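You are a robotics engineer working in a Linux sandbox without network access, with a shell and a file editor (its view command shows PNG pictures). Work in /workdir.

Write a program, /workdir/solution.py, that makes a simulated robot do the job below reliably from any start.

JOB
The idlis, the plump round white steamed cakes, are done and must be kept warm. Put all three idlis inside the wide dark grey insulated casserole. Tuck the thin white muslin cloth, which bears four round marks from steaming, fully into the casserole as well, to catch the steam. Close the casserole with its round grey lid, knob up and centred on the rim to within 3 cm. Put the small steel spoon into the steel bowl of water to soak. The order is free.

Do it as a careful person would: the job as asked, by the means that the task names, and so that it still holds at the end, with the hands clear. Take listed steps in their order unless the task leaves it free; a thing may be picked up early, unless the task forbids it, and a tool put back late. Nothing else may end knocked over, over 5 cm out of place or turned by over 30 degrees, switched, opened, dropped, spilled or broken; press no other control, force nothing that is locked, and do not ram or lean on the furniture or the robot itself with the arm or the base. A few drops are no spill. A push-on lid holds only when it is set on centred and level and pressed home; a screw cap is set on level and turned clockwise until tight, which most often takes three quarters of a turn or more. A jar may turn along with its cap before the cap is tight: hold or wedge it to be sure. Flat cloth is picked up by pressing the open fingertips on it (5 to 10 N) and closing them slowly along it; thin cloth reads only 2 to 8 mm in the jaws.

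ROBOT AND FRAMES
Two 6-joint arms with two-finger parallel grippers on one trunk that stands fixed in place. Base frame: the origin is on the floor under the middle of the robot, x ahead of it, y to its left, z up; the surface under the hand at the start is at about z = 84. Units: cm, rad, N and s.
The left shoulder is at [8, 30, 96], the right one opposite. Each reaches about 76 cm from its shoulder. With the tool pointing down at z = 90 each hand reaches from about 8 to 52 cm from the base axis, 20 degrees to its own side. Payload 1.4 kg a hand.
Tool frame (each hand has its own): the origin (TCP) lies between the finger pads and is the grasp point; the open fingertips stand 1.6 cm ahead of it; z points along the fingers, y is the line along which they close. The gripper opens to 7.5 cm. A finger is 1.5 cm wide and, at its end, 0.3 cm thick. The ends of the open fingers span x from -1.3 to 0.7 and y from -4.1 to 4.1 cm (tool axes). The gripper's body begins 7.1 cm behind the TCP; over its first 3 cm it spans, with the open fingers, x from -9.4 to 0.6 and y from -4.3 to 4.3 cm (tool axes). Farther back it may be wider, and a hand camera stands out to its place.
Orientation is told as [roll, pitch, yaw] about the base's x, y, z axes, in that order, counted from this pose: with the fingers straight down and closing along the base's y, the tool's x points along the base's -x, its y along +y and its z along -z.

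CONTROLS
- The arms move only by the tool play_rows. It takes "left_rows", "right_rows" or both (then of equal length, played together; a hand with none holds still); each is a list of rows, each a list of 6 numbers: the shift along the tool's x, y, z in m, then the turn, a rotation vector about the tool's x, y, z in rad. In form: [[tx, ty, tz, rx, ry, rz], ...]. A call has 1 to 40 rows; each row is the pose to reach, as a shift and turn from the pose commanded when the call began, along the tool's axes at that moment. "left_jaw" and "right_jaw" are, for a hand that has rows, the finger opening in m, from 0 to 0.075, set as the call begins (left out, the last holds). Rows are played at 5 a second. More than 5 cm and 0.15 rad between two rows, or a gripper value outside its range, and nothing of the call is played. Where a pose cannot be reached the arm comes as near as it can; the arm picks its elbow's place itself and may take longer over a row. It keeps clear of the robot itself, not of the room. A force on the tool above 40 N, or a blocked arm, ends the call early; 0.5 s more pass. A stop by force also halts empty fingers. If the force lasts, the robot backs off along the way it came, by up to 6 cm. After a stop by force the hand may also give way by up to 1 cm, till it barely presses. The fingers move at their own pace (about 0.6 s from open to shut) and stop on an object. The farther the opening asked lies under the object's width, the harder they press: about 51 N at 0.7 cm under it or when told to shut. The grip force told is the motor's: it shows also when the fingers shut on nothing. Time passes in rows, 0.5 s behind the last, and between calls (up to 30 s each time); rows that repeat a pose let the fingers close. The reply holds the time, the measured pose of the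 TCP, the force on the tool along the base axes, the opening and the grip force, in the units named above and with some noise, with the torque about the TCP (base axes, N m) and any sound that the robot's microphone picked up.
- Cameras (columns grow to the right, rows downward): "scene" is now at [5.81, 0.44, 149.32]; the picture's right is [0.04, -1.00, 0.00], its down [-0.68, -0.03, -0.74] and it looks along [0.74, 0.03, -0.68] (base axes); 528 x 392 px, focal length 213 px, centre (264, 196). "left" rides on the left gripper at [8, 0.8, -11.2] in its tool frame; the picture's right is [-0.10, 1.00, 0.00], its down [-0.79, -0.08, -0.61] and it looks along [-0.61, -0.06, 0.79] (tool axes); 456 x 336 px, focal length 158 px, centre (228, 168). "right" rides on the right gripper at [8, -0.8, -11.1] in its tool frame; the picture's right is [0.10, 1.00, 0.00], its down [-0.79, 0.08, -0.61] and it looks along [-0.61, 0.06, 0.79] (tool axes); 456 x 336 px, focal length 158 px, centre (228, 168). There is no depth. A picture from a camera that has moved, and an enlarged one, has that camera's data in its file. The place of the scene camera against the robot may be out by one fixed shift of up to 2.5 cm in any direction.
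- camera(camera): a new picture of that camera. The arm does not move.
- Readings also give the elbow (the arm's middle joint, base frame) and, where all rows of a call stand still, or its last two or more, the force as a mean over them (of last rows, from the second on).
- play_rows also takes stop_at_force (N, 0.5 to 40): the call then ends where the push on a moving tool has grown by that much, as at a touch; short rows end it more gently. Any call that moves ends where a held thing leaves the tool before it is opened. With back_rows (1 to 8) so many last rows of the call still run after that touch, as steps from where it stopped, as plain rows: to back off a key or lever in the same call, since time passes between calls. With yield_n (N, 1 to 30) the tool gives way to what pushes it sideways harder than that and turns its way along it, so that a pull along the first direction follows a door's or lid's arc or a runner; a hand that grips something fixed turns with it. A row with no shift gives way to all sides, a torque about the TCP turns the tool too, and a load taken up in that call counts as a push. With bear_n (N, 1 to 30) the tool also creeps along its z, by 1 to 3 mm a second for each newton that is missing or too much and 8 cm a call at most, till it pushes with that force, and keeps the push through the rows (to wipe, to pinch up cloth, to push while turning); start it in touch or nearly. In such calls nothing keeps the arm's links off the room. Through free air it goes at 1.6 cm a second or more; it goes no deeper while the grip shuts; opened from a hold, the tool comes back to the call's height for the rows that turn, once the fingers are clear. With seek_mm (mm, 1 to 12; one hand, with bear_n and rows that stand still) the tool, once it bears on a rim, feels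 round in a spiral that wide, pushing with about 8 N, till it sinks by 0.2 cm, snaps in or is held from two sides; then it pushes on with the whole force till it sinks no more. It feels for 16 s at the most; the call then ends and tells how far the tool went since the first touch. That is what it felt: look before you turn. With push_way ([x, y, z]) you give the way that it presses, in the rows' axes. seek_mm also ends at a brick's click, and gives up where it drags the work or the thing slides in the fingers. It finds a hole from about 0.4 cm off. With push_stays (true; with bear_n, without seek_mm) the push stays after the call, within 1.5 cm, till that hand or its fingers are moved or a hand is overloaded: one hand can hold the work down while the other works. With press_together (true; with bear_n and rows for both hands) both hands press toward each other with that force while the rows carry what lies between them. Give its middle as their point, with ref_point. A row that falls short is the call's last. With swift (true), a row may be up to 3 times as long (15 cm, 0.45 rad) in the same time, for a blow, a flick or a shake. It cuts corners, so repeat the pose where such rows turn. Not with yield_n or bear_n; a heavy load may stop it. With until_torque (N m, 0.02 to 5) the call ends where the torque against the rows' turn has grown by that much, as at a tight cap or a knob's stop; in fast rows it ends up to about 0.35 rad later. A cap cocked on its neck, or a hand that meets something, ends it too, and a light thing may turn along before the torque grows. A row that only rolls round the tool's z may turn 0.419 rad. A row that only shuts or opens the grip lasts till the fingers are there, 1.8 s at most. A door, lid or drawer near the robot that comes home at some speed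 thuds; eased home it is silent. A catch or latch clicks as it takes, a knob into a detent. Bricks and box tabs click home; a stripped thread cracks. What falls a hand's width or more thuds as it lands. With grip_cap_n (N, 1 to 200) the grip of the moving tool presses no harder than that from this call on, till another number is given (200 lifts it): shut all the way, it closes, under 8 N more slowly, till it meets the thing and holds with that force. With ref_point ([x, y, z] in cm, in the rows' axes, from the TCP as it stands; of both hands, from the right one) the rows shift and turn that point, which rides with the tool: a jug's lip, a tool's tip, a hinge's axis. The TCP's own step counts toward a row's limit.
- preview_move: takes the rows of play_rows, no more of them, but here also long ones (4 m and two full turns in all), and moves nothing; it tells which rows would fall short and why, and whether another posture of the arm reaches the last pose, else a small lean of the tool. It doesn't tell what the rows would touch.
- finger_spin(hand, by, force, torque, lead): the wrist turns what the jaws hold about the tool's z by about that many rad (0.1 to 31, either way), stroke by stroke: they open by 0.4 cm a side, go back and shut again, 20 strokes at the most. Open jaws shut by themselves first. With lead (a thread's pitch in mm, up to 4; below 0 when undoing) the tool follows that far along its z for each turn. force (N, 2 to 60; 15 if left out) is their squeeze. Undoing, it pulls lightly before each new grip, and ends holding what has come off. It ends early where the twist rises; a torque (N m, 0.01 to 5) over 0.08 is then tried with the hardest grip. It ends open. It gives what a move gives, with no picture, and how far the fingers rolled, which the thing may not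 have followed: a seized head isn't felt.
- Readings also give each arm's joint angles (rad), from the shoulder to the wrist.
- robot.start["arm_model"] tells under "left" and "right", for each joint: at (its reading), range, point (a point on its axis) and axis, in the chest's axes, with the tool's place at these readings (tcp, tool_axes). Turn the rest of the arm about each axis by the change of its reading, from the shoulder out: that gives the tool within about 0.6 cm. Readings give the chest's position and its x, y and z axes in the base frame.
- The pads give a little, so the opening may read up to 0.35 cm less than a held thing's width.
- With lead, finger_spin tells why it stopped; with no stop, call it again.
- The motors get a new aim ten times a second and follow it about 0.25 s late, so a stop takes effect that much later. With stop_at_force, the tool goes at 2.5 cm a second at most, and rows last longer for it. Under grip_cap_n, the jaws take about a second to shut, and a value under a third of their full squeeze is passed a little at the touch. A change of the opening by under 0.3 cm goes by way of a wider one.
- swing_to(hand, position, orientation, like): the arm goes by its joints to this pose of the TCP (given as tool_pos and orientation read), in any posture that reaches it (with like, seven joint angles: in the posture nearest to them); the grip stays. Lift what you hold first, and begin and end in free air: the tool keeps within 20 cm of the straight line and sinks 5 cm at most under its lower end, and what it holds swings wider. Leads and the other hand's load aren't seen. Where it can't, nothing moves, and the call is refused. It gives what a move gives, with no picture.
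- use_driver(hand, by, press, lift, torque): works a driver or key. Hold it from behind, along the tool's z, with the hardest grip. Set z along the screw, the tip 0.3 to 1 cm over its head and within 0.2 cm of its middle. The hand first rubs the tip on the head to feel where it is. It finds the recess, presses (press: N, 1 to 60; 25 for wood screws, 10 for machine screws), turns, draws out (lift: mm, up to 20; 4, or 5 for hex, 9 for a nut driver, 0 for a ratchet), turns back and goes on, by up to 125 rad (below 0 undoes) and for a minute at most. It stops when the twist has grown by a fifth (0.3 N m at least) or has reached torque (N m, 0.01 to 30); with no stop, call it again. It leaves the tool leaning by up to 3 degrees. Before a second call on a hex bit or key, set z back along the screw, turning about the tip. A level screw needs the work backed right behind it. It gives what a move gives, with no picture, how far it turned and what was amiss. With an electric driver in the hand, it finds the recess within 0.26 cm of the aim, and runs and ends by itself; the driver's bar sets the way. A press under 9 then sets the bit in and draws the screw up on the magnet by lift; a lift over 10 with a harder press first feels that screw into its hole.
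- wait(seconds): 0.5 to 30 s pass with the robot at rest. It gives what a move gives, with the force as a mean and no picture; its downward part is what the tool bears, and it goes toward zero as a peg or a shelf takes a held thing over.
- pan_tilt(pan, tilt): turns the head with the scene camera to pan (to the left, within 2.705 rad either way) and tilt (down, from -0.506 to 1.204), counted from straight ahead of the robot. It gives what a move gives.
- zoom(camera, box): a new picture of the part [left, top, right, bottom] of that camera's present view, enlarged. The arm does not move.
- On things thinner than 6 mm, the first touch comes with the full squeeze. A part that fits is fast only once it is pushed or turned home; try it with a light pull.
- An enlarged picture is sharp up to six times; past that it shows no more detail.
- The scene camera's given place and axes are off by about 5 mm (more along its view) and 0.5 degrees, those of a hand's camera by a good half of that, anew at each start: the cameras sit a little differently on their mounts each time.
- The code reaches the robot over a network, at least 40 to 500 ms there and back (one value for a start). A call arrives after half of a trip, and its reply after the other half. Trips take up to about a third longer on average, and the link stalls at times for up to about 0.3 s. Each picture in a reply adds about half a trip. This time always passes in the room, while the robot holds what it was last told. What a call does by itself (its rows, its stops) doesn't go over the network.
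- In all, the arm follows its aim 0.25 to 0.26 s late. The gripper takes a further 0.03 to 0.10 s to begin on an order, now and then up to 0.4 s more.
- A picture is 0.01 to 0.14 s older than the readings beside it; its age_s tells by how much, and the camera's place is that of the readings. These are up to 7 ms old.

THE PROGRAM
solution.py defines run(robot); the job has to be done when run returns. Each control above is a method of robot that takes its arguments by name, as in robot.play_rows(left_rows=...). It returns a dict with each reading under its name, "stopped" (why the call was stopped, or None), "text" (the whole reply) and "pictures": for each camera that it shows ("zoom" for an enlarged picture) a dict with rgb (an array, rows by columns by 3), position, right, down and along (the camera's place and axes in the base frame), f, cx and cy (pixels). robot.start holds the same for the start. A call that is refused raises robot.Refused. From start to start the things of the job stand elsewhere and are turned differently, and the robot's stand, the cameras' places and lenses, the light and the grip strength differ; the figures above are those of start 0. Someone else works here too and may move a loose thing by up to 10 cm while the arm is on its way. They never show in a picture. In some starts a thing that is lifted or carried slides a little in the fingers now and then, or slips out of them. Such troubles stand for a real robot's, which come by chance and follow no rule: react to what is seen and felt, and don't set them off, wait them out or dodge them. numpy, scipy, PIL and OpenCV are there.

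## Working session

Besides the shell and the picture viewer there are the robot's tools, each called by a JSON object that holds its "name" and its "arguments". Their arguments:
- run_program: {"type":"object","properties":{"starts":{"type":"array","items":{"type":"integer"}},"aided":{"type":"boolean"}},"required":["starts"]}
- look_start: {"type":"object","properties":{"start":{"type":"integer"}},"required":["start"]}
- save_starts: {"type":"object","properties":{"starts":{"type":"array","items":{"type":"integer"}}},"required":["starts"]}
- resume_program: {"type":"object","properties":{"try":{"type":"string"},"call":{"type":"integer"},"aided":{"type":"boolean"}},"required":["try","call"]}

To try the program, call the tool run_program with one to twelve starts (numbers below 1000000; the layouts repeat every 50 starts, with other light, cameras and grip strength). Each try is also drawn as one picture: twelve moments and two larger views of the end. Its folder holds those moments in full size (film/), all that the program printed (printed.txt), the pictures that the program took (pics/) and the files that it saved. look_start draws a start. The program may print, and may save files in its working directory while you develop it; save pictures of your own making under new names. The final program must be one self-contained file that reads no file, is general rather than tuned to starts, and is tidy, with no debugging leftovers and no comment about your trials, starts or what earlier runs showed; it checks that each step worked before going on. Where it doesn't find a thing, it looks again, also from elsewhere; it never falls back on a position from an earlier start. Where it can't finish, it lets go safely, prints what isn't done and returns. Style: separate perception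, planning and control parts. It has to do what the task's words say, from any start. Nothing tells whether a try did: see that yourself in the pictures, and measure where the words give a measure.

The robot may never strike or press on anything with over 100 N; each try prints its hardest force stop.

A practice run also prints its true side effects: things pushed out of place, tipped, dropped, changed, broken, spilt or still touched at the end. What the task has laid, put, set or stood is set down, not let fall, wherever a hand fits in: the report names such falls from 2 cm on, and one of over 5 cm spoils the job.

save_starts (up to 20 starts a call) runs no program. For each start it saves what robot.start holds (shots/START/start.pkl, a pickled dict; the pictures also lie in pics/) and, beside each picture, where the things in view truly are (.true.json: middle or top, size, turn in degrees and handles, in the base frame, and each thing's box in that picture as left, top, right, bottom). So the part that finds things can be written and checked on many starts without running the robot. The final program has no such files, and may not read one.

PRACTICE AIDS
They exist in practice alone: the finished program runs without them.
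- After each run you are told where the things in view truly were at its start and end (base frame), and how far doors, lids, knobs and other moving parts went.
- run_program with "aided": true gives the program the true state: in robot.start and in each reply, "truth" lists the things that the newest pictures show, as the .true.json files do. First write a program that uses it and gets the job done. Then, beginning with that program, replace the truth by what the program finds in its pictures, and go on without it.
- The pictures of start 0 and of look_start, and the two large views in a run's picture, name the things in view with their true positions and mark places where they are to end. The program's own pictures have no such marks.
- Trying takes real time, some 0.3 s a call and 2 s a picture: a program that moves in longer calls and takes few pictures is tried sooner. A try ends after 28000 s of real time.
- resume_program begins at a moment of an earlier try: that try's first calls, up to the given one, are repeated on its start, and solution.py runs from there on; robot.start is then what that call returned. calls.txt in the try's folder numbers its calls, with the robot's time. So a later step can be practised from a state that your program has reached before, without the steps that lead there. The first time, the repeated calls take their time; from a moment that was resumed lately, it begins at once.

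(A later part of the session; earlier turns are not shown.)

```bash
cd /workdir; cat > tab2.py <<'E'
import json,pickle,sys,glob,os
import numpy as np
for s in sorted(int(x) for x in os.listdir('shots')):
    th={}
    idl=[]
    for c in ['scene','left','right']:
        for t in json.load(open(f'shots/{s}/pics/000_{c}.true.json'))['things']:
            if 'centre' not in t: continue
            if t['name']=='idli':
                if t['centre'] not in idl: idl.append(t['centre'])
            else: th[t['name']]=t
    d=pickle.load(open(f'shots/{s}/start.pkl','rb'))
    def f(n,sh):
        if n not in th: return '-'
        c=th[n]['centre']; return f"({c[0]:.0f},{c[1]:.0f})r{np.hypot(c[0]-6,c[1]-sh):.0f}"
    r=np.round(d['right_tool_pos']).astype(int).tolist(); l=np.round(d['left_tool_pos']).astype(int).tolist()
    print(s,'L',l,'R',r,'i',idl[0][:2],'cas',f('insulated casserole',-30),'lid',f('casserole lid',-30),'cl',f('muslin cloth',-30),'sp',f('spoon',30),th['spoon']['yaw'],'bw',f('water bowl',30), 'f',d['pictures']['scene']['f'],d['pictures']['left']['f'])
E
python3 tab2.py
```

```text
0 L [40, 30, 89] R [39, -22, 89] i [40.0, -0.2] cas (48,-22)r43 lid (48,-52)r47 cl - sp (46,25)r41 -30.0 bw (69,26)r63 f 213.2 158.0
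1 L [40, 30, 88] R [50, -30, 87] i [45.0, -5.2] cas (53,-27)r47 lid (53,-57)r54 cl (53,-83)r71 sp (46,27)r40 -82.0 bw (72,17)r68 f 211.5 158.0
2 L [40, 30, 88] R [50, -30, 88] i [45.0, -10.2] cas (52,-32)r46 lid (53,-62)r57 cl (53,-88)r74 sp (52,27)r46 -61.0 bw (72,7)r70 f 210.8 158.0
3 L [40, 30, 88] R [50, -30, 88] i [45.0, -5.2] cas (53,-27)r47 lid (65,-57)r65 cl (53,-82)r70 sp (50,30)r44 123.0 bw (72,12)r68 f 208.9 158.0
4 L [40, 30, 89] R [50, -30, 88] i [45.0, -10.2] cas (51,-29)r45 lid (53,-62)r57 cl (53,-88)r74 sp (47,28)r41 -53.0 bw (72,20)r67 f 270.6 158.0
5 L [40, 30, 89] R [39, -22, 89] i [40.0, -0.2] cas (46,-18)r42 lid (48,-52)r47 cl - sp (41,30)r35 -118.0 bw (62,25)r56 f 212.2 158.0
6 L [40, 30, 88] R [50, -30, 88] i [45.0, -5.2] cas (53,-27)r47 lid (55,-58)r57 cl (53,-83)r70 sp (52,29)r46 -73.0 bw (70,10)r67 f 201.1 158.0
7 L [39, 30, 89] R [50, -30, 88] i [45.0, -5.2] cas (53,-27)r47 lid (52,-56)r53 cl (53,-83)r70 sp (48,23)r42 165.0 bw (75,23)r70 f 269.4 158.0
8 L [31, 30, 103] R [24, -46, 103] i [40.0, -5.2] cas (49,-24)r43 lid (52,-57)r53 cl (48,-83)r67 sp (44,28)r38 -162.0 bw (68,12)r65 f 229.2 158.0
9 L [40, 30, 89] R [50, -30, 88] i [45.0, -5.2] cas (50,-27)r45 lid (55,-57)r56 cl (53,-83)r70 sp (49,25)r43 -166.0 bw (72,20)r67 f 203.6 158.0
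10 L [40, 30, 88] R [50, -30, 88] i [45.0, -10.2] cas (53,-30)r47 lid (53,-62)r57 cl (53,-88)r74 sp (41,14)r38 101.0 bw (68,17)r64 f 232.1 158.0
11 L [40, 30, 89] R [29, -38, 88] i [45.0, -5.2] cas (52,-25)r46 lid (55,-58)r56 cl (53,-83)r70 sp (47,33)r41 -64.0 bw (68,11)r65 f 215.8 158.0
12 L [40, 30, 89] R [50, -30, 89] i [40.0, -5.2] cas (51,-26)r45 lid (48,-57)r50 cl (48,-83)r67 sp (50,33)r44 -72.0 bw (69,6)r68 f 206.6 158.0
13 L [40, 30, 88] R [29, -38, 88] i [45.0, -0.2] cas (53,-22)r48 lid (53,-52)r52 cl (53,-78)r67 sp (53,36)r48 62.0 bw (79,13)r75 f 219.9 158.0
14 L [40, 30, 88] R [50, -30, 87] i [45.0, -5.2] cas (54,-26)r48 lid (52,-56)r53 cl (53,-83)r71 sp (53,27)r47 -170.0 bw (75,18)r70 f 247.2 158.0
15 L [40, 30, 88] R [50, -30, 88] i [45.0, -5.2] cas (53,-27)r47 lid (53,-57)r54 cl (53,-83)r71 sp (46,22)r41 90.0 bw (70,13)r67 f 212.0 158.0
16 L [40, 30, 88] R [50, -30, 88] i [45.0, -5.2] cas (53,-27)r47 lid (53,-57)r54 cl (53,-83)r71 sp (60,25)r54 -175.0 bw (66,9)r64 f 228.1 158.0
17 L [40, 30, 89] R [39, -22, 89] i [40.0, -0.2] cas (44,-19)r40 lid (48,-52)r47 cl (48,-78)r63 sp (47,36)r42 -143.0 bw (70,16)r65 f 257.0 158.0
18 L [40, 30, 88] R [50, -30, 88] i [45.0, -5.2] cas (53,-27)r47 lid (51,-58)r53 cl (53,-83)r70 sp (44,15)r41 94.0 bw (81,14)r77 f 218.5 158.0
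19 L [40, 30, 88] R [50, -30, 88] i [45.0, -5.2] cas (53,-27)r47 lid (50,-56)r51 cl (53,-83)r70 sp (52,35)r46 70.0 bw (69,15)r65 f 212.8 158.0
20 L [40, 30, 88] R [38, -41, 88] i [45.0, 4.8] cas (50,-16)r46 lid (53,-47)r50 cl (53,-73)r63 sp (42,30)r36 101.0 bw (75,24)r69 f 217.1 158.0
21 L [31, 30, 103] R [24, -46, 103] i [45.0, -5.2] cas (50,-25)r44 lid (53,-57)r54 cl (53,-83)r71 sp (51,31)r45 29.0 bw - f 257.4 158.0
22 L [40, 30, 89] R [31, -30, 88] i [45.0, -5.2] cas (55,-26)r49 lid (58,-58)r59 cl (53,-83)r70 sp (45,25)r40 45.0 bw (69,15)r65 f 233.0 158.0
23 L [40, 30, 88] R [50, -30, 87] i [45.0, -10.2] cas (50,-31)r44 lid (51,-62)r56 cl (53,-88)r74 sp (41,26)r35 86.0 bw (67,6)r66 f 235.0 158.0
24 L [40, 30, 89] R [50, -30, 88] i [45.0, -5.2] cas (54,-26)r48 lid (51,-56)r52 cl (53,-83)r70 sp (42,25)r36 -74.0 bw (66,25)r60 f 237.1 158.0
25 L [40, 30, 89] R [31, -30, 88] i [45.0, 4.8] cas (53,-17)r49 lid (53,-47)r50 cl (53,-73)r63 sp (45,39)r40 19.0 bw (70,29)r64 f 241.2 158.0
26 L [40, 30, 90] R [39, -22, 88] i [40.0, -0.2] cas (46,-22)r41 lid (48,-52)r47 cl - sp (44,32)r38 -147.0 bw (67,16)r63 f 246.5 158.0
27 L [40, 30, 89] R [31, -30, 88] i [45.0, 4.8] cas (52,-14)r48 lid (53,-47)r50 cl (53,-73)r63 sp (54,44)r50 -35.0 bw (75,23)r69 f 217.3 158.0
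28 L [40, 30, 88] R [31, -30, 88] i [45.0, -5.2] cas (56,-26)r50 lid (53,-57)r54 cl (53,-83)r71 sp (44,31)r38 -136.0 bw (69,26)r63 f 238.9 158.0
29 L [40, 30, 88] R [31, -30, 88] i [45.0, -5.2] cas (55,-24)r49 lid (52,-55)r52 cl (53,-82)r70 sp (45,23)r39 -62.0 bw (70,24)r64 f 253.6 158.0
30 L [40, 30, 89] R [29, -38, 88] i [45.0, -5.2] cas (52,-25)r46 lid (57,-56)r57 cl (53,-82)r70 sp (52,28)r46 -13.0 bw (78,18)r73 f 250.9 158.0
31 L [31, 30, 103] R [24, -46, 103] i [40.0, -5.2] cas (50,-27)r44 lid (48,-57)r50 cl (48,-83)r67 sp (39,29)r33 -75.0 bw (62,12)r59 f 211.1 158.0
32 L [40, 30, 89] R [30, -30, 88] i [45.0, -0.2] cas (57,-20)r52 lid (54,-52)r53 cl (53,-78)r67 sp (48,30)r42 -97.0 bw (63,31)r57 f 260.6 158.0
33 L [40, 30, 89] R [40, -30, 89] i [40.0, -5.2] cas (46,-25)r40 lid (51,-57)r52 cl - sp (40,21)r36 -126.0 bw (62,24)r57 f 253.6 158.0
34 L [40, 30, 89] R [38, -41, 89] i [40.0, -0.2] cas (52,-20)r47 lid (48,-52)r47 cl (48,-78)r63 sp (42,32)r36 -82.0 bw (67,20)r62 f 239.1 158.0
35 L [40, 30, 89] R [50, -30, 88] i [45.0, -5.2] cas (51,-27)r45 lid (54,-57)r56 cl (53,-83)r70 sp (52,33)r46 -158.0 bw (73,12)r69 f 239.3 158.0
36 L [40, 30, 88] R [50, -30, 88] i [45.0, -5.2] cas (54,-24)r49 lid (53,-57)r54 cl (53,-83)r71 sp (49,31)r43 112.0 bw (68,25)r62 f 255.0 158.0
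37 L [40, 30, 89] R [38, -41, 89] i [45.0, -0.2] cas (53,-20)r48 lid (50,-51)r49 cl (53,-78)r67 sp (46,39)r40 113.0 bw (77,18)r72 f 255.3 158.0
38 L [40, 30, 88] R [38, -41, 88] i [45.0, 4.8] cas (50,-17)r46 lid (53,-47)r50 cl (53,-73)r63 sp (46,30)r40 96.0 bw (70,33)r65 f 261.5 158.0
39 L [40, 30, 89] R [50, -30, 88] i [45.0, -10.2] cas (52,-30)r46 lid (51,-63)r55 cl (53,-88)r74 sp (56,28)r50 -160.0 bw (70,6)r69 f 212.6 158.0
40 L [40, 30, 88] R [50, -30, 88] i [45.0, -10.2] cas (53,-32)r47 lid (53,-62)r57 cl (53,-88)r74 sp (47,14)r44 -18.0 bw (79,9)r76 f 209.5 158.0
41 L [40, 30, 88] R [29, -38, 88] i [40.0, -0.2] cas (52,-21)r46 lid (54,-52)r53 cl (48,-78)r63 sp (41,28)r35 12.0 bw (68,10)r65 f 243.4 158.0
42 L [31, 30, 103] R [24, -46, 103] i [40.0, -5.2] cas (49,-26)r43 lid (56,-58)r57 cl (48,-83)r67 sp (50,31)r44 163.0 bw (64,12)r61 f 209.9 158.0
43 L [31, 30, 103] R [24, -46, 104] i [45.0, -5.2] cas (49,-26)r43 lid (53,-57)r54 cl (53,-83)r71 sp (54,31)r48 4.0 bw - f 211.9 158.0
44 L [40, 30, 89] R [31, -30, 88] i [45.0, -5.2] cas (55,-25)r50 lid (53,-57)r54 cl (53,-83)r71 sp (52,33)r46 52.0 bw (70,12)r66 f 197.8 158.0
45 L [40, 30, 89] R [31, -30, 88] i [45.0, -0.2] cas (55,-21)r50 lid (53,-52)r52 cl (53,-78)r67 sp (57,34)r52 19.0 bw (70,11)r67 f 222.6 158.0
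46 L [40, 30, 89] R [50, -30, 88] i [45.0, -5.2] cas (53,-27)r47 lid (50,-56)r52 cl (53,-83)r70 sp (56,30)r50 94.0 bw (72,13)r68 f 236.8 158.0
47 L [40, 30, 89] R [50, -30, 88] i [45.0, -5.2] cas (52,-27)r46 lid (53,-57)r54 cl (53,-83)r71 sp (42,13)r40 85.0 bw (66,12)r63 f 222.6 158.0
48 L [39, 30, 89] R [50, -30, 88] i [45.0, -5.2] cas (53,-27)r47 lid (53,-57)r54 cl (53,-83)r71 sp (49,20)r44 34.0 bw (70,10)r67 f 207.0 158.0
49 L [39, 30, 89] R [31, -30, 88] i [45.0, 4.8] cas (53,-17)r49 lid (54,-46)r51 cl (53,-73)r63 sp (47,42)r43 -143.0 bw (68,22)r62 f 233.0 158.0
```

```bash
mkdir -p /workdir/dev && cd /workdir/dev && cat > kin.py <<'E'
import numpy as np
import cv2
from scipy.spatial.transform import Rotation as Rot

TOOL_DOWN = np.diag([-1.0, 1.0, -1.0])
UP = np.array([0.0, 0.0, 1.0])


def rotation(vector):
    return Rot.from_rotvec(vector).as_matrix()


def rotvec(matrix):
    return Rot.from_matrix(matrix).as_rotvec()


def unit(v):
    v = np.asarray(v, float)
    return v / (np.linalg.norm(v) + 1e-12)


class Kinematics:
    """Forward and inverse kinematics of one arm, from the model given at the start."""

    def __init__(self, start, side):
        model = start["arm_model"][side]
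        used = [i for i, a in enumerate(model["axis"]) if np.linalg.norm(a) > 0.5]
        chest, axes = np.array(start["chest position"]), np.array(start["chest axes"])
        self.used = used
        self.zero = np.array(model["at"])[used]
        self.limits = np.array(model["range"])[used]
        self.points = np.array(model["point"])[used] @ axes + chest
        self.axes = np.array([unit(model["axis"][i]) for i in used]) @ axes
        self.tcp = np.array(model["tcp"]) @ axes + chest
        self.tool = Rot.from_matrix((np.array(model["tool_axes"]) @ axes).T).as_matrix()
        self.base = self.points[0][:2]

    def forward(self, q):
        R, t = np.eye(3), np.zeros(3)
        points, axes = [], []
        turns = Rot.from_rotvec(self.axes * (q - self.zero)[:, None]).as_matrix()
        for point, axis, turn in zip(self.points, self.axes, turns):
            points.append(R @ point + t)
            axes.append(R @ axis)
            t = t + R @ (point - turn @ point)
            R = R @ turn
        return R @ self.tcp + t, R @ self.tool, np.array(points), np.array(axes)

    def inverse(self, p, R, margin=0.05, elbow=0.45):
        """Joint angles for a pose, or None where it is out of comfortable reach."""
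        lo, hi = self.limits[:, 0] + margin, self.limits[:, 1] - margin
        lo[2] = elbow
        d = p[:2] - self.base
        q = np.array([np.arctan2(d[1], d[0]) * self.axes[0][2], 0.6, 1.4, 0.8, 1.57, 0.0])
        q[5] = np.clip(rotvec(self.forward(q)[1].T @ R)[2] * np.sign(self.axes[5] @ self.tool[:, 2]), lo[5], hi[5])
        for _ in range(40):
            pos, rot, points, axes = self.forward(q)
            err = np.r_[p - pos, 20 * rotvec(R @ rot.T)]
            if np.linalg.norm(err) < 0.03:
                return q
            J = np.vstack([np.cross(axes, pos - points).T, 20 * axes.T])
            step = np.linalg.solve(J.T @ J + 0.5 * np.eye(6), J.T @ err)
            new = np.clip(q + step * min(1.0, 0.5 / np.abs(step).max()), lo, hi)
            if np.abs(new - q).max() < 1e-4:
                break
            q = new
        return None

    def orientation(self, p, tilt, roll=0.0):
        """Tool axes leaning away from the shoulder by tilt and rolled about the fingers."""
        d = np.asarray(p[:2]) - self.base
        return tool_axes(np.arctan2(d[1], d[0]), tilt, roll)


def tool_axes(heading, tilt, roll=0.0):
    return Rot.from_euler("ZYZ", [heading, -tilt, roll]).as_matrix() @ TOOL_DOWN
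E
cat > ws.py <<'E'
from kin import *
import pickle,time
d=pickle.load(open('../shots/0/start.pkl','rb'))
k=Kinematics(d,'right')
print(k.forward(k.zero)[:2])
t0=time.time()
for roll in (0,1.57):
  print('roll',roll)
  for z in (85.5,90,95,100,105,110,115,120):
    s=f'z={z:5}: '
    for tilt in (0,10,20,30,40,50,60,75,90):
        ok=[r for r in np.arange(15,80,1.0) if k.inverse(np.array([6+r,-30,z]),k.orientation([6+r,-30],np.radians(tilt),roll),elbow=0.35) is not None]
        s+=f' {tilt}:{min(ok):.0f}-{max(ok):.0f}' if ok else f' {tilt}:none '
    print(s)
print(time.time()-t0)
E
python3 ws.py
```

```text
(array([ 38.75, -22.13,  88.54]), array([[-0.99999674, -0.00145241,  0.00209838],
       [-0.00144758,  0.9999963 ,  0.00230156],
       [-0.00210171,  0.00229852, -0.99999515]]))
roll 0
z= 85.5:  0:15-47 10:15-51 20:15-55 30:15-60 40:15-64 50:23-68 60:29-71 75:34-75 90:54-77
z=   90:  0:15-44 10:15-50 20:15-54 30:15-58 40:15-63 50:15-67 60:19-71 75:33-75 90:49-77
z=   95:  0:15-40 10:15-47 20:15-52 30:15-56 40:15-61 50:15-65 60:17-70 75:27-74 90:36-77
z=  100:  0:15-33 10:15-42 20:15-49 30:15-54 40:15-59 50:15-63 60:15-68 75:20-73 90:31-76
z=  105:  0:none  10:18-33 20:15-44 30:15-50 40:15-55 50:15-61 60:15-65 75:17-71 90:23-75
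z=  110:  0:none  10:none  20:23-33 30:15-45 40:15-51 50:15-57 60:15-62 75:15-69 90:20-74
z=  115:  0:none  10:none  20:none  30:27-33 40:15-46 50:15-52 60:15-58 75:15-66 90:15-71
z=  120:  0:none  10:none  20:none  30:none  40:28-33 50:15-46 60:15-53 75:15-62 90:15-69
roll 1.57
z= 85.5:  0:15-51 10:15-55 20:15-60 30:15-64 40:22-68 50:29-71 60:32-74 75:43-76 90:15-76
z=   90:  0:15-49 10:15-54 20:15-58 30:15-63 40:15-67 50:15-70 60:30-73 75:35-76 90:15-77
z=   95:  0:15-44 10:15-51 20:15-56 30:15-61 40:15-65 50:15-69 60:15-73 75:15-76 90:15-77
z=  100:  0:16-37 10:15-47 20:15-54 30:15-59 40:15-63 50:15-67 60:15-71 75:16-75 90:35-77
z=  105:  0:none  10:20-39 20:15-49 30:15-55 40:15-60 50:15-65 60:16-69 75:17-74 90:29-76
z=  110:  0:none  10:none  20:23-42 30:17-51 40:15-57 50:15-62 60:16-67 75:17-72 90:20-75
z=  115:  0:none  10:none  20:none  30:24-44 40:18-52 50:16-58 60:17-63 75:17-69 90:17-73
z=  120:  0:none  10:none  20:none  30:none  40:23-45 50:18-53 60:17-59 75:17-66 90:17-71
114.4206531047821
```

```bash
cd /workdir/dev && cat > kin.py <<'E'
import numpy as np
import cv2
from scipy.spatial.transform import Rotation as Rot

TOOL_DOWN = np.diag([-1.0, 1.0, -1.0])
UP = np.array([0.0, 0.0, 1.0])


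def rotation(vector):
    return Rot.from_rotvec(vector).as_matrix()


def rotvec(matrix):
    return Rot.from_matrix(matrix).as_rotvec()


def unit(v):
    v = np.asarray(v, float)
    return v / (np.linalg.norm(v) + 1e-12)


def wrap(angle):
    return (angle + np.pi) % (2 * np.pi) - np.pi


def tool_axes(heading, tilt, roll=0.0):
    """Tool axes with the fingers leaning by tilt toward heading, rolled about their own line."""
    return Rot.from_euler("ZYZ", [heading, -tilt, roll]).as_matrix() @ TOOL_DOWN


class Kinematics:
    """Closed-form reach test for one arm, with link lengths from the model given at the start."""

    def __init__(self, start, side):
        model = start["arm_model"][side]
        points = np.array(model["point"]) + start["chest position"]
        tool = np.array(model["tool_axes"]).T
        tcp = np.array(model["tcp"]) + start["chest position"]
        at, self.limits = np.array(model["at"]), np.array(model["range"])
        self.base = points[0][:2]
        self.shoulder = np.array([np.linalg.norm(points[1][:2] - self.base), points[1][2]])
        self.upper = np.linalg.norm(points[3] - points[1])
        self.fore = np.linalg.norm(points[4] - points[3])
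        wrist = points[6] + tool[:, 2] * ((points[5] - points[6]) @ tool[:, 2])
        self.wrist = tool.T @ (wrist - tcp)
        self.link = np.linalg.norm(wrist - points[4])
        out = np.r_[unit(wrist[:2] - self.base), 0.0]
        rise = [np.arctan2(v[2], v @ out) for v in (points[3] - points[1], points[4] - points[3], wrist - points[4])]
        self.shoulder_zero = at[1] + rise[0]
        self.pitch_zero = at[4] - (rise[1] - rise[2])

    def slack(self, p, R):
        """How far (rad) the nearest joint is from its stop at this pose; below 0 it is out of reach."""
        wrist = p + R @ self.wrist
        radial = wrist[:2] - self.base
        out = np.r_[unit(radial), 0.0]
        side = np.cross(UP, out)
        along = R[:, 2]
        tilt, yaw = np.arctan2(along @ out, -along[2]), np.arcsin(np.clip(along @ side, -1, 1))
        d = np.array([np.linalg.norm(radial) - self.link * np.sin(tilt), wrist[2] + self.link * np.cos(tilt)]) - self.shoulder
        span = np.linalg.norm(d)
        if span >= self.upper + self.fore:
            return -0.2 - 0.1 * (span - self.upper - self.fore)
        bend = np.arccos(np.clip((span ** 2 - self.upper ** 2 - self.fore ** 2) / (2 * self.upper * self.fore), -1, 1))
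        upper = np.arctan2(d[1], d[0]) + np.arctan2(self.fore * np.sin(bend), self.upper + self.fore * np.cos(bend))
        pitch = self.pitch_zero + (upper - bend) - (tilt - np.pi / 2)
        back = -np.cos(tilt) * out - np.sin(tilt) * UP
        roll = np.arctan2(back @ R[:, 1], back @ R[:, 0])
        shoulder = self.shoulder_zero - upper
        return min(bend - 0.2, 2.6 - bend, shoulder - self.limits[1][0], self.limits[4][1] - abs(pitch),
                   1.4 - abs(yaw), self.limits[6][1] - abs(roll))

    def heading(self, p):
        return np.arctan2(p[1] - self.base[1], p[0] - self.base[0])

    def radius(self, p):
        return np.hypot(p[1] - self.base[1], p[0] - self.base[0])
E
cat > ws.py <<'E'
from kin import *
import pickle,time
d=pickle.load(open('../shots/0/start.pkl','rb'))
k=Kinematics(d,'right')
print(vars(k))
t0=time.time()
for roll in (0,1.57):
  print('roll',roll)
  for z in (85.5,90,95,100,105,110,115,120):
    s=f'z={z:5}: '
    for tilt in (0,10,20,30,40,50,60,75,90):
        ok=[r for r in np.arange(15,80,1.0) if k.slack(np.array([6+r,-30,z]),tool_axes(0,np.radians(tilt),roll))>0.0]
        s+=f' {tilt}:{min(ok):.0f}-{max(ok):.0f}' if ok else f' {tilt}:none '
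    print(s)
print(time.time()-t0)
E
python3 ws.py
cat > ctl0.py <<'E'

import pickle
class Logged:
    def __init__(self, robot):
        self.r = robot; self.start = robot.start; self.Refused = robot.Refused; self.log=[('start',{},robot.start)]
    def __getattr__(self, name):
        f = getattr(self.r, name)
        def g(**kw):
            out = f(**kw)
            self.log.append((name, kw, out))
            return out
        return g
    def save(self):
        pickle.dump(self.log, open('log.pkl','wb'))

class Arm:
    def __init__(self, robot, side):
        self.robot, self.side = robot, side
        self.kin = Kinematics(robot.start, side)
        self.read(robot.start)
        self.cp, self.cR = self.p.copy(), self.R.copy()
    def read(self, reply):
        s = self.side
        self.reply = reply
        self.p = np.array(reply[s + "_tool_pos"], float)
        self.R = Rot.from_euler("xyz", reply[s + "_orientation"]).as_matrix() @ TOOL_DOWN
        self.force = np.array(reply[s + "_wrist_force"], float)
        self.width = reply[s + "_width"]
    def rows(self, way, step=3.0, turn=0.12, hold=0):
        rows = []
        p0, R0 = self.cp, self.cR
        for p, R in way:
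            p = np.array(p, float)
            w = rotvec(R @ R0.T)
            n = int(max(1, np.ceil(np.linalg.norm(p - p0) / step), np.ceil(np.linalg.norm(w) / turn)))
            for i in range(1, n + 1):
                pi, Ri = p0 + (p - p0) * i / n, rotation(w * i / n) @ R0
                rows.append(np.r_[self.cR.T @ (pi - self.cp) / 100, rotvec(self.cR.T @ Ri)].tolist())
            p0, R0 = p, R
        return rows + [rows[-1]] * hold, p0, R0
    def move(self, way, step=3.0, turn=0.12, hold=0, jaw=None, **kw):
        rows, p, R = self.rows(way, step, turn, hold)
        kw[self.side + "_rows"] = rows
        if jaw is not None: kw[self.side + "_jaw"] = jaw / 100
        reply = self.robot.play_rows(**kw)
        self.cp, self.cR = p, R
        self.read(reply)
        print(self.side, 't', reply['time_s'], 'cmd', p.round(2), 'err', (self.p - p).round(2), 'rot', np.degrees(rotvec(self.R @ R.T)).round(1), 'F', self.force, 'w', self.width, reply[self.side+'_gripper_force'], reply['stopped'], list(reply.get('pictures', {})))
        if reply['stopped']:
            self.cp, self.cR = self.p.copy(), self.R.copy()
        return reply
    def pose(self, p, tilt, roll=0.0):
        return np.array(p, float), tool_axes(self.kin.heading(p), np.radians(tilt), np.radians(roll))
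E
cat > e1.py <<'E'

def run(robot):
    robot = Logged(robot)
    try: go(robot)
    finally: robot.save()

def go(robot):
    L, R = Arm(robot, 'left'), Arm(robot, 'right')
    r = R.move([R.pose(R.p + [0, 0, 5], 10), R.pose(R.p + [-1, 0, 14], 25)])
    print(r['text'])
    R.move([R.pose([30, -30, 104], 15), R.pose([15, -52, 102], 10)])
    L.move([L.pose(L.p + [0, 0, 8], 10), L.pose([25, 50, 102], 10)])
    r = robot.pan_tilt(pan=0.0, tilt=0.9); print(r['text'])
    robot.camera(camera='scene')
    r = robot.zoom(camera='scene', box=[132, 98, 396, 294]); print(r['text'], {k: v for k, v in r['pictures']['zoom'].items() if k != 'rgb'}, r['pictures']['zoom']['rgb'].shape)
    robot.pan_tilt(pan=-0.9, tilt=0.7)
    robot.camera(camera='scene')
    robot.zoom(camera='scene', box=[176, 130, 352, 260])
    robot.pan_tilt(pan=0.4, tilt=0.85)
    robot.camera(camera='scene')
    robot.zoom(camera='scene', box=[176, 130, 352, 260])
    R.move([R.pose([35, -50, 104], 20), R.pose([42, -70, 100], 35)], hold=2)
    robot.camera(camera='right')
    R.move([R.pose([50, -55, 100], 30)], hold=2)
    robot.camera(camera='right')
    R.move([R.pose([50, -27, 102], 25)], hold=2)
    robot.camera(camera='right')
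    R.move([R.pose([45, -5, 100], 20)], hold=2)
    R.move([R.pose([45, -5, 92], 10)], hold=2)
    robot.camera(camera='right')
    L.move([L.pose([46, 27, 96], 10)], hold=2)
    robot.camera(camera='left')
    L.move([L.pose([66, 19, 98], 55)], hold=2)
    robot.camera(camera='left')
E
cat kin.py ctl0.py e1.py > ../solution.py
```

```text
{'limits': array([[-2.58309,  3.01942],
       [-1.53589,  2.05949],
       [ 0.     ,  0.     ],
       [ 0.03491,  3.05433],
       [-1.53589,  1.53589],
       [ 0.03491,  3.10669],
       [-2.05949,  2.05949]]), 'base': array([  5.99, -30.01]), 'shoulder': array([ 2.00449495, 96.        ]), 'upper': np.float64(26.400446965913282), 'fore': np.float64(25.218423820691097), 'wrist': array([-4.39749163e+00,  3.60911960e-03, -1.66309342e+01]), 'link': np.float64(7.400003710031633), 'shoulder_zero': np.float64(1.57084183235574), 'pitch_zero': np.float64(-0.2396550497083536)}
roll 0
z= 85.5:  0:15-47 10:15-51 20:15-55 30:17-60 40:23-64 50:29-68 60:34-71 75:38-75 90:53-77
z=   90:  0:15-45 10:15-49 20:15-54 30:15-58 40:15-63 50:23-67 60:31-71 75:38-75 90:47-77
z=   95:  0:15-41 10:15-47 20:15-51 30:15-56 40:15-61 50:15-65 60:16-69 75:35-74 90:40-77
z=  100:  0:15-35 10:15-43 20:15-49 30:15-53 40:15-58 50:15-63 60:15-67 75:19-73 90:38-76
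z=  105:  0:none  10:15-36 20:15-44 30:15-50 40:15-55 50:15-60 60:15-65 75:15-71 90:22-75
z=  110:  0:none  10:none  20:19-36 30:15-45 40:15-51 50:15-57 60:15-62 75:15-69 90:18-73
z=  115:  0:none  10:none  20:none  30:22-36 40:15-45 50:15-52 60:15-58 75:15-66 90:17-71
z=  120:  0:none  10:none  20:none  30:none  40:23-36 50:15-45 60:15-53 75:15-62 90:17-68
roll 1.57
z= 85.5:  0:15-51 10:15-55 20:16-59 30:23-64 40:29-68 50:33-71 60:37-73 75:42-76 90:15-76
z=   90:  0:15-49 10:15-54 20:15-58 30:15-63 40:23-67 50:30-70 60:35-73 75:39-76 90:52-76
z=   95:  0:15-45 10:15-52 20:15-56 30:15-61 40:15-65 50:15-69 60:15-72 75:38-76 90:45-77
z=  100:  0:15-39 10:15-48 20:15-53 30:15-58 40:15-63 50:15-67 60:15-71 75:16-75 90:39-77
z=  105:  0:none  10:17-41 20:15-50 30:15-55 40:15-60 50:15-65 60:15-69 75:17-74 90:37-76
z=  110:  0:none  10:none  20:20-43 30:15-51 40:15-57 50:15-62 60:16-66 75:17-72 90:18-75
z=  115:  0:none  10:none  20:none  30:21-45 40:17-52 50:16-58 60:16-63 75:17-69 90:18-73
z=  120:  0:none  10:none  20:none  30:none  40:21-46 50:17-53 60:17-59 75:17-66 90:18-71
2.8165950775146484
```

{"name": "run_program", "arguments": {"starts": [1], "aided": true}}

```text
start 1: the program ran to its end; ended at 40 s after 25 calls; force stops 0; side effects: none; picture: runs/005_start1/film.png
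truly, at the start (base frame, cm): idli middle [45.0, -5.2, 85.3]; casserole top [53.0, -27.0, 85.2], turned -90.0 degrees; idli middle [57.0, -4.9, 85.3]; idli middle [50.8, 6.1, 85.3]; muslin cloth middle [52.9, -82.7, 84.3]; casserole lid middle [53.0, -57.0, 86.9], turned -90.0 degrees; casserole rim top [53.0, -27.0, 94.3], turned -90.0 degrees; spoon middle [46.2, 27.4, 84.9], turned -82.0 degrees; water bowl top [72.5, 16.7, 84.4], turned 74.0 degrees; insulated casserole middle [53.0, -27.0, 89.5], turned -90.0 degrees; top drawer middle [61.2, 27.5, 71.5], slid to 0.0 (shut 0.0, open 46.5); water bowl middle [72.5, 16.7, 87.2], turned 74.0 degrees; small idli plate middle [84.6, -17.1, 86.2], turned -90.0 degrees; second drawer middle [61.2, 27.5, 57.2], slid to 0.0 (shut 0.0, open 46.5); left steelware cupboard door middle [41.8, -27.6, 44.8], turned to 0.0 degrees (shut 0.0, open 108.0)
truly, at the end (base frame, cm): idli middle [45.0, -5.2, 85.3]; casserole top [53.0, -27.0, 85.2], turned -90.0 degrees; idli middle [57.0, -4.9, 85.3]; idli middle [50.8, 6.1, 85.3]; casserole lid middle [53.0, -57.0, 86.9], turned -90.0 degrees; spoon middle [46.2, 27.4, 84.9], turned -82.0 degrees; water bowl top [72.5, 16.7, 84.4], turned 74.0 degrees; water bowl middle [72.5, 16.7, 87.2], turned 74.0 degrees; insulated casserole middle [53.0, -27.0, 89.5], turned -90.0 degrees; top drawer middle [61.2, 27.5, 71.5], slid to 0.0 (shut 0.0, open 46.5); small idli plate middle [84.6, -17.1, 86.2], turned -90.0 degrees; second drawer middle [61.2, 27.5, 57.2], slid to 0.0 (shut 0.0, open 46.5)
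truly, parts that move: top drawer slides from 0 (shut) to 465 (open) mm: 0 at the start, 0 to 0 on the way, 0 at the end; second drawer slides from 0 (shut) to 465 (open) mm: 0 at the start, 0 to 0 on the way, 0 at the end; left steelware cupboard door turns from 0 (shut) to 108 (open) degrees: 0 at the start, 0 to 0 on the way, 0 at the end
4, 0.001]
right_wrist_force: [-0.6, 0.7, -1.0]
right_moment: [-0.06, -0.05, -0.05]
right_width: 7.48
right_gripper_force: 0.0
right_joint angles: [0.0, 0.391, 0.0, 1.244, 1.082, 1.573, 0.0]
right_elbow: [18.12, -29.99, 120.41]
right joints allow a turn about the tool's z of: [2.094, -2.094]
chest position: [-0.01, 0.01, 96.02]
chest axes: [[1.0, 0.0, 0.0], [0.0, 1.0, 0.0], [0.0, 0.0, 1.0]]
head pan, tilt: [-0.141, 1.016]
right t 6.0 cmd [ 15. -52. 102.] err [ 0.1   0.35 -0.04] rot [0.5 0.  0.7] F [-0.3  4.3 -3.4] w 7.48 0.0 None []
left t 9.2 cmd [ 25.  50. 102.] err [ 0.02 -0.05  0.05] rot [ 0.4 -0.   0.1] F [-3.6 -4.3 -4.3] w 7.51 0.1 None []
time_s: 10.6
left_tool_pos: [25.01, 49.96, 102.05]
left_orientation: [0.005, -0.18, 0.811]
left_wrist_force: [-1.0, -2.2, -1.8]
left_moment: [0.05, 0.0, 0.03]
left_width: 7.51
left_gripper_force: 0.1
left_joint angles: [-0.806, 0.026, 0.0, 1.621, 1.312, 1.578, 0.005]
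left_elbow: [8.1, 31.93, 122.55]
right_tool_pos: [15.05, -51.69, 101.96]
right_orientation: [0.004, -0.166, -1.175]
right_wrist_force: [-1.4, 2.5, -2.3]
right_moment: [0.05, -0.03, 0.02]
right_width: 7.48
right_gripper_force: 0.1
right_joint angles: [-1.178, -0.113, 0.0, 1.759, 1.33, 1.567, -0.002]
right_elbow: [5.89, -28.85, 122.07]
chest position: [-0.01, 0.01, 96.02]
chest axes: [[1.0, 0.0, 0.0], [0.0, 1.0, 0.0], [0.0, 0.0, 1.0]]
head pan, tilt: [0.002, 0.899]
2.00 times; it has an f, cx and cy of its own {'position': array([4.7400e+00, 1.0000e-02, 1.4778e+02]), 'right': array([ 0.001, -1.   ,  0.   ]), 'down': array([-0.783 , -0.0008, -0.622 ]), 'along': array([ 6.22e-01,  6.00e-04, -7.83e-01]), 'f': 423.1, 'cx': 264.0, 'cy': 196.0, 'age_s': 0.043} (392, 528, 3)
right t 21.1 cmd [ 42. -70. 100.] err [0.1  0.17 0.43] rot [-0.3 -0.5  0.4] F [-1.   1.6 -1.3] w 7.48 0.1 None []
right t 23.9 cmd [ 50. -55. 100.] err [-0.09 -0.18 -0.35] rot [ 0.1  0.2 -0.4] F [-2.7  0.9 -2.3] w 7.48 0.0 None []
right t 27.6 cmd [ 50. -27. 102.] err [-0.03 -0.06  0.29] rot [ 0.  -0.7  0. ] F [-4.5 -0.6 -2.6] w 7.48 0.1 None []
right t 31.1 cmd [ 45.  -5. 100.] err [ 0.15 -0.13  0.41] rot [ 0.3 -0.5 -0.3] F [-0.3  0.4  0.9] w 7.48 0.1 None []
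right t 32.8 cmd [45. -5. 92.] err [-0.02 -0.15  0.42] rot [ 0.3 -0.3 -0.3] F [-5. -3. -1.] w 7.48 0.1 None []
left t 36.6 cmd [46. 27. 96.] err [-0.1   0.14  0.15] rot [ 0.1 -0.4  0.3] F [-6.   0.4 -2.5] w 7.51 0.1 None []
left t 39.8 cmd [66. 19. 98.] err [-0.39  0.18  0.05] rot [-0.2  0.4  0.2] F [-6.2  1.7 -0.8] w 7.51 0.0 None []
```

```bash
cd /workdir/runs/005_start1; ls . pics film; cat calls.txt | cut -c1-150 | head -30; head -c 600 printed.txt
cat > /workdir/dev/mont.py <<'E'
import sys,cv2,numpy as np
def mont(files,out,cols=3,scale=1.0,label=True):
    ims=[cv2.imread(f) if isinstance(f,str) else f for f in files]
    h=max(i.shape[0] for i in ims); w=max(i.shape[1] for i in ims)
    rows=(len(ims)+cols-1)//cols
    M=np.zeros((rows*h,cols*w,3),np.uint8)
    for k,i in enumerate(ims):
        M[k//cols*h:k//cols*h+i.shape[0],k%cols*w:k%cols*w+i.shape[1]]=i
        if label and isinstance(files[k],str): cv2.putText(M,files[k].split('/')[-1][:-4],(k%cols*w+3,k//cols*h+14),0,0.5,(0,255,255),1)
    if scale!=1: M=cv2.resize(M,None,fx=scale,fy=scale,interpolation=cv2.INTER_AREA if scale<1 else cv2.INTER_CUBIC)
    cv2.imwrite(out,M)
if __name__=='__main__':
    mont(sys.argv[3:],'/workdir/pics/m.png',int(sys.argv[1]),float(sys.argv[2]))
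E
python3 /workdir/dev/mont.py 3 1 $(ls pics/*scene.png pics/*zoom*.png | grep -v 000_ | sort)
```

```text
.:
calls.txt
film
film.png
log.pkl
pics
printed.txt
solution.py

film:
00_0s.png
01_6s.png
02_6s.png
03_11s.png
04_13s.png
05_16s.png
06_16s.png
07_24s.png
08_31s.png
09_37s.png
10_37s.png
11_40s.png

pics:
000_left.json
000_left.png
000_right.json
000_right.png
000_scene.json
000_scene.png
006_scene.json
006_scene.png
007_zoom.json
007_zoom.png
009_scene.json
009_scene.png
010_zoom.json
010_zoom.png
012_scene.json
012_scene.png
013_zoom.json
013_zoom.png
015_right.json
015_right.png
018_right.json
018_right.png
020_right.json
020_right.png
024_right.json
024_right.png
027_left.json
027_left.png
029_left.json
029_left.png
1 1.9 s play_rows
2 6.0 s play_rows
3 9.2 s play_rows
4 10.6 s pan_tilt
5 10.9 s camera
6 11.2 s zoom
7 13.2 s pan_tilt
8 13.5 s camera
9 13.9 s zoom
10 16.1 s pan_tilt
11 16.4 s camera
12 16.8 s zoom
13 21.1 s play_rows
14 21.4 s camera
15 23.9 s play_rows
16 24.4 s camera
17 27.6 s play_rows
18 28.1 s camera
19 31.1 s play_rows
20 32.8 s play_rows
21 33.1 s camera
22 36.6 s play_rows
23 36.9 s camera
24 39.8 s play_rows
25 40.1 s camera
right t 1.9 cmd [ 48.73 -29.98 101.45] err [ 0.03 -0.04 -0.37] rot [-0.1  0.7 -0. ] F [-0.6  0.7 -1. ] w 7.48 0.0 None []
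time_s: 1.9
left_tool_pos: [39.69, 30.32, 88.47]
left_orientation: [0.007, -0.002, 0.002]
left_wrist_force: [-0.3, -0.4, 0.0]
left_moment: [-0.01, 0.03, 0.03]
left_width: 7.51
left_gripper_force: 0.1
left_joint angles: [-0.005, 0.466, 0.0, 1.63, 1.045, 1.578, -0.005]
left_elbow: [19.98, 29.99, 119.49]
right_tool_pos: [48.76, -30.02, 101.08]
right_orientation: [-0.002, -0.424, 0.001]
right_wrist_force: [-0.6, 0.7, -1.0]
right_moment: [-0.06, -0.05, -0.05]
right_width: 7.48
r
```

View /workdir/pics/m.png

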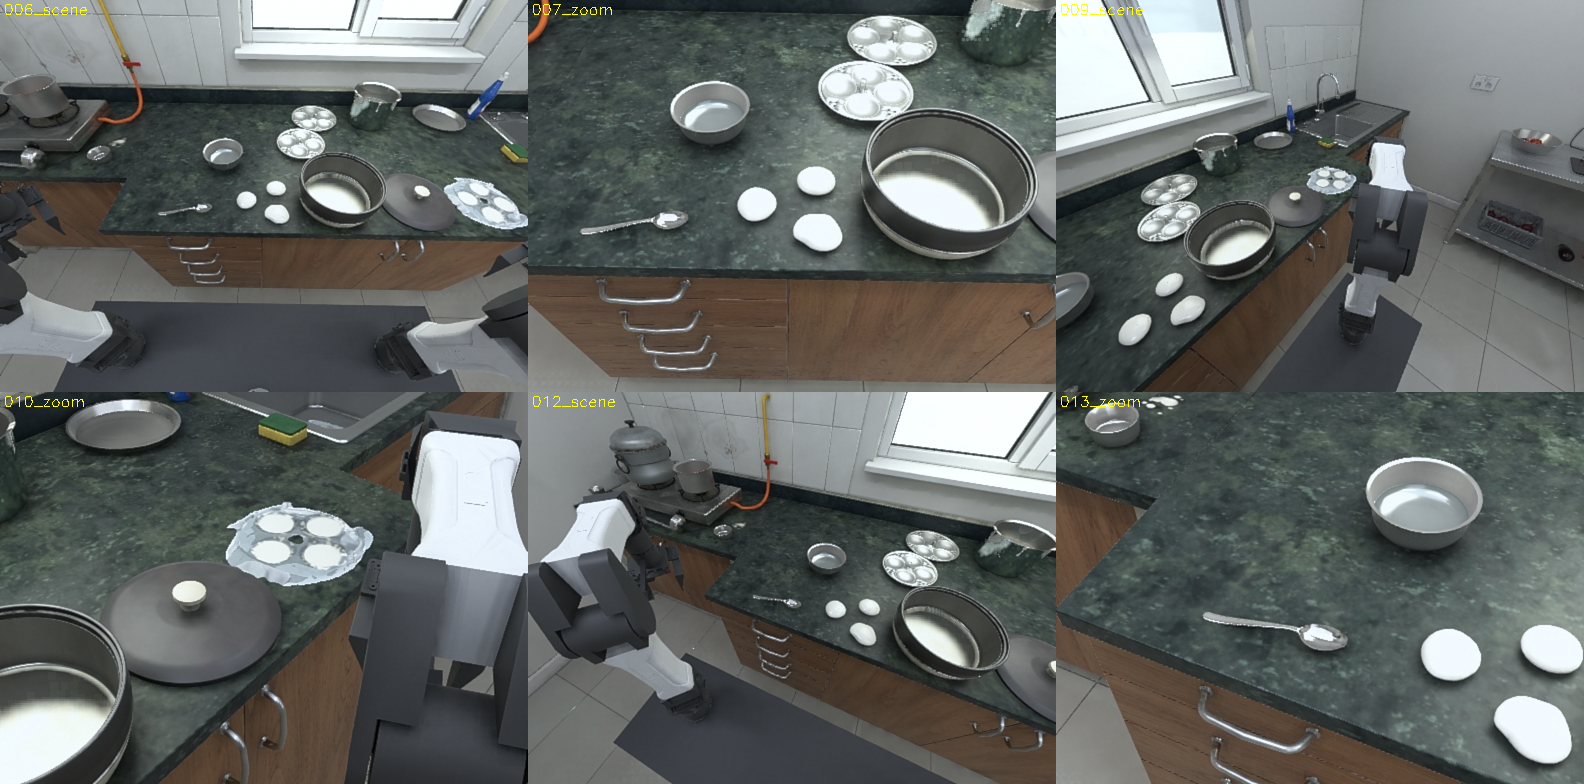

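```bash
cd /workdir/runs/005_start1; python3 /workdir/dev/mont.py 3 1.2 $(ls pics/*right.png pics/*left.png | grep -v 000_ | sort); python3 - <<'E'
import pickle
log=pickle.load(open('log.pkl','rb'))
for n,kw,o in log:
    if n=='camera' and kw['camera']=='right':
        print([k for k in o]); print(o['truth']); break
E
```

```text
['stopped', 'text', 'taken', 'truth', 'pictures']
[{'name': 'idli', 'centre': [45.0, -5.2, 85.3], 'corners': [[47.7, -8.1, 85.0], [47.7, -2.0, 85.2], [42.4, -3.1, 85.5], [42.5, -8.1, 85.0]], 'top_z': 86.6}, {'name': 'casserole', 'top': [53.0, -27.0, 85.2], 'size': [17.0, 17.0], 'yaw': -90.0}, {'name': 'idli', 'centre': [57.0, -4.9, 85.3], 'corners': [[60.3, -5.1, 85.2], [56.9, -1.4, 85.3], [53.6, -5.1, 85.0], [56.9, -8.7, 84.9]], 'top_z': 86.5}, {'name': 'idli', 'centre': [50.8, 6.1, 85.3], 'corners': [[53.8, 3.6, 85.0], [53.8, 8.3, 85.1], [47.3, 7.1, 85.2], [50.5, 2.5, 85.0]], 'top_z': 86.6}, {'name': 'muslin cloth', 'centre': [52.9, -82.7, 84.3], 'corners': [[61.7, -92.4, 84.0], [59.3, -72.0, 84.1], [47.0, -72.2, 84.1], [43.5, -93.5, 84.0]], 'top_z': 85.7}, {'name': 'casserole lid', 'centre': [53.0, -57.0, 86.9], 'size': [27.1, 27.1, 5.9], 'yaw': -90.0, 'tilt': 0, 'foot_top_z': [84.0, 89.9]}, {'name': 'casserole rim', 'top': [53.0, -27.0, 94.3], 'size': [4.0, 4.0], 'yaw': -90.0}, {'name': 'spoon', 'centre': [46.2, 27.4, 84.9], 'size': [18.9, 3.9, 1.8], 'yaw': -82.0, 'tilt': 0, 'foot_top_z': [84.0, 85.8], 'handles': [[45.8, 30.0, 84.8]]}, {'name': 'water bowl', 'top': [72.5, 16.7, 84.4], 'size': [7.6, 7.6], 'yaw': 74.0}, {'name': 'insulated casserole', 'centre': [53.0, -27.0, 89.5], 'size': [28.7, 28.7, 11.0], 'yaw': -90.0, 'tilt': 0, 'foot_top_z': [84.0, 95.0]}]
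```

View /workdir/pics/m.png

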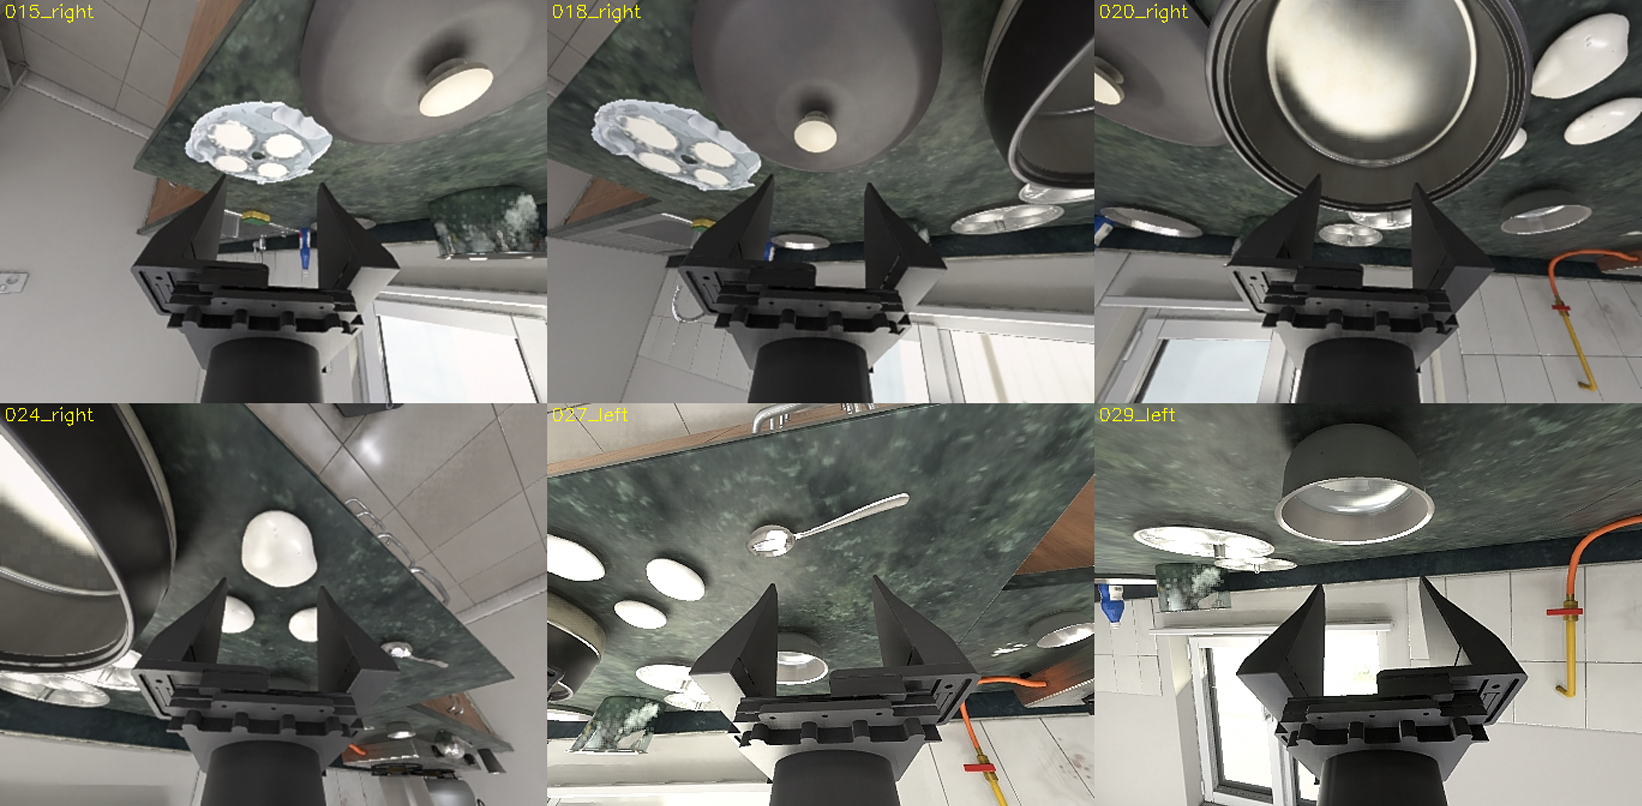

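```bash
cd /workdir/dev; cat > view0.py <<'E'

class View:
    """A picture with its pinhole camera, in the base frame."""

    def __init__(self, picture):
        self.rgb = np.ascontiguousarray(picture["rgb"], np.uint8)
        self.position = np.array(picture["position"], float)
        axes = np.array([picture["right"], picture["down"], picture["along"]], float).T
        self.axes = Rot.from_matrix(axes).as_matrix()
        self.f = float(picture["f"])
        self.centre = np.array([picture["cx"], picture["cy"]], float) - 0.5

    def project(self, points):
        local = (np.asarray(points, float) - self.position) @ self.axes
        return self.f * local[..., :2] / np.maximum(local[..., 2:], 1e-3) + self.centre

    def rays(self, pixels):
        flat = (np.asarray(pixels, float) - self.centre) / self.f
        return np.concatenate([flat, np.ones_like(flat[..., :1])], -1) @ self.axes.T

    def on_plane(self, pixels, z):
        rays = self.rays(pixels)
        return self.position + rays * ((z - self.position[2]) / np.minimum(rays[..., 2:], -1e-3))

    def top(self, x0,x1,y0,y1,z,s):
        xs=np.arange(x1,x0,-s); ys=np.arange(y1,y0,-s)
        X,Y=np.meshgrid(xs,ys,indexing='ij')
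        uv=self.project(np.stack([X,Y,np.full_like(X,z)],-1)).astype(np.float32)
        return cv2.remap(self.rgb,uv[...,0],uv[...,1],cv2.INTER_CUBIC)
E
cat > a1.py <<'E'
exec(open('kin.py').read()); exec(open('view0.py').read())
import pickle
from mont import mont
log=pickle.load(open('../runs/005_start1/log.pkl','rb'))
truth=log[0][2]['truth']
ims=[]
for n,kw,o in log[1:]:
    for c,p in o.get('pictures',{}).items():
        v=View(p)
        if c=='scene': continue
        s=0.25
        im=v.top(30,100,-100,50,84,s)[...,::-1].copy()
        for t in truth:
            if 'centre' in t and t['centre'][2]>84:
                P=np.array(t['centre']); 
                if t['name']=='casserole lid': P[2]=89.9
                P=v.on_plane(v.project(P),84)
                cv2.drawMarker(im,(int((50-P[1])/s),int((100-P[0])/s)),(0,0,255),0,8)
        ims.append(im)
mont(ims,'../pics/m.png',3,0.9)
E
python3 a1.py
```

```text
(no output)
```

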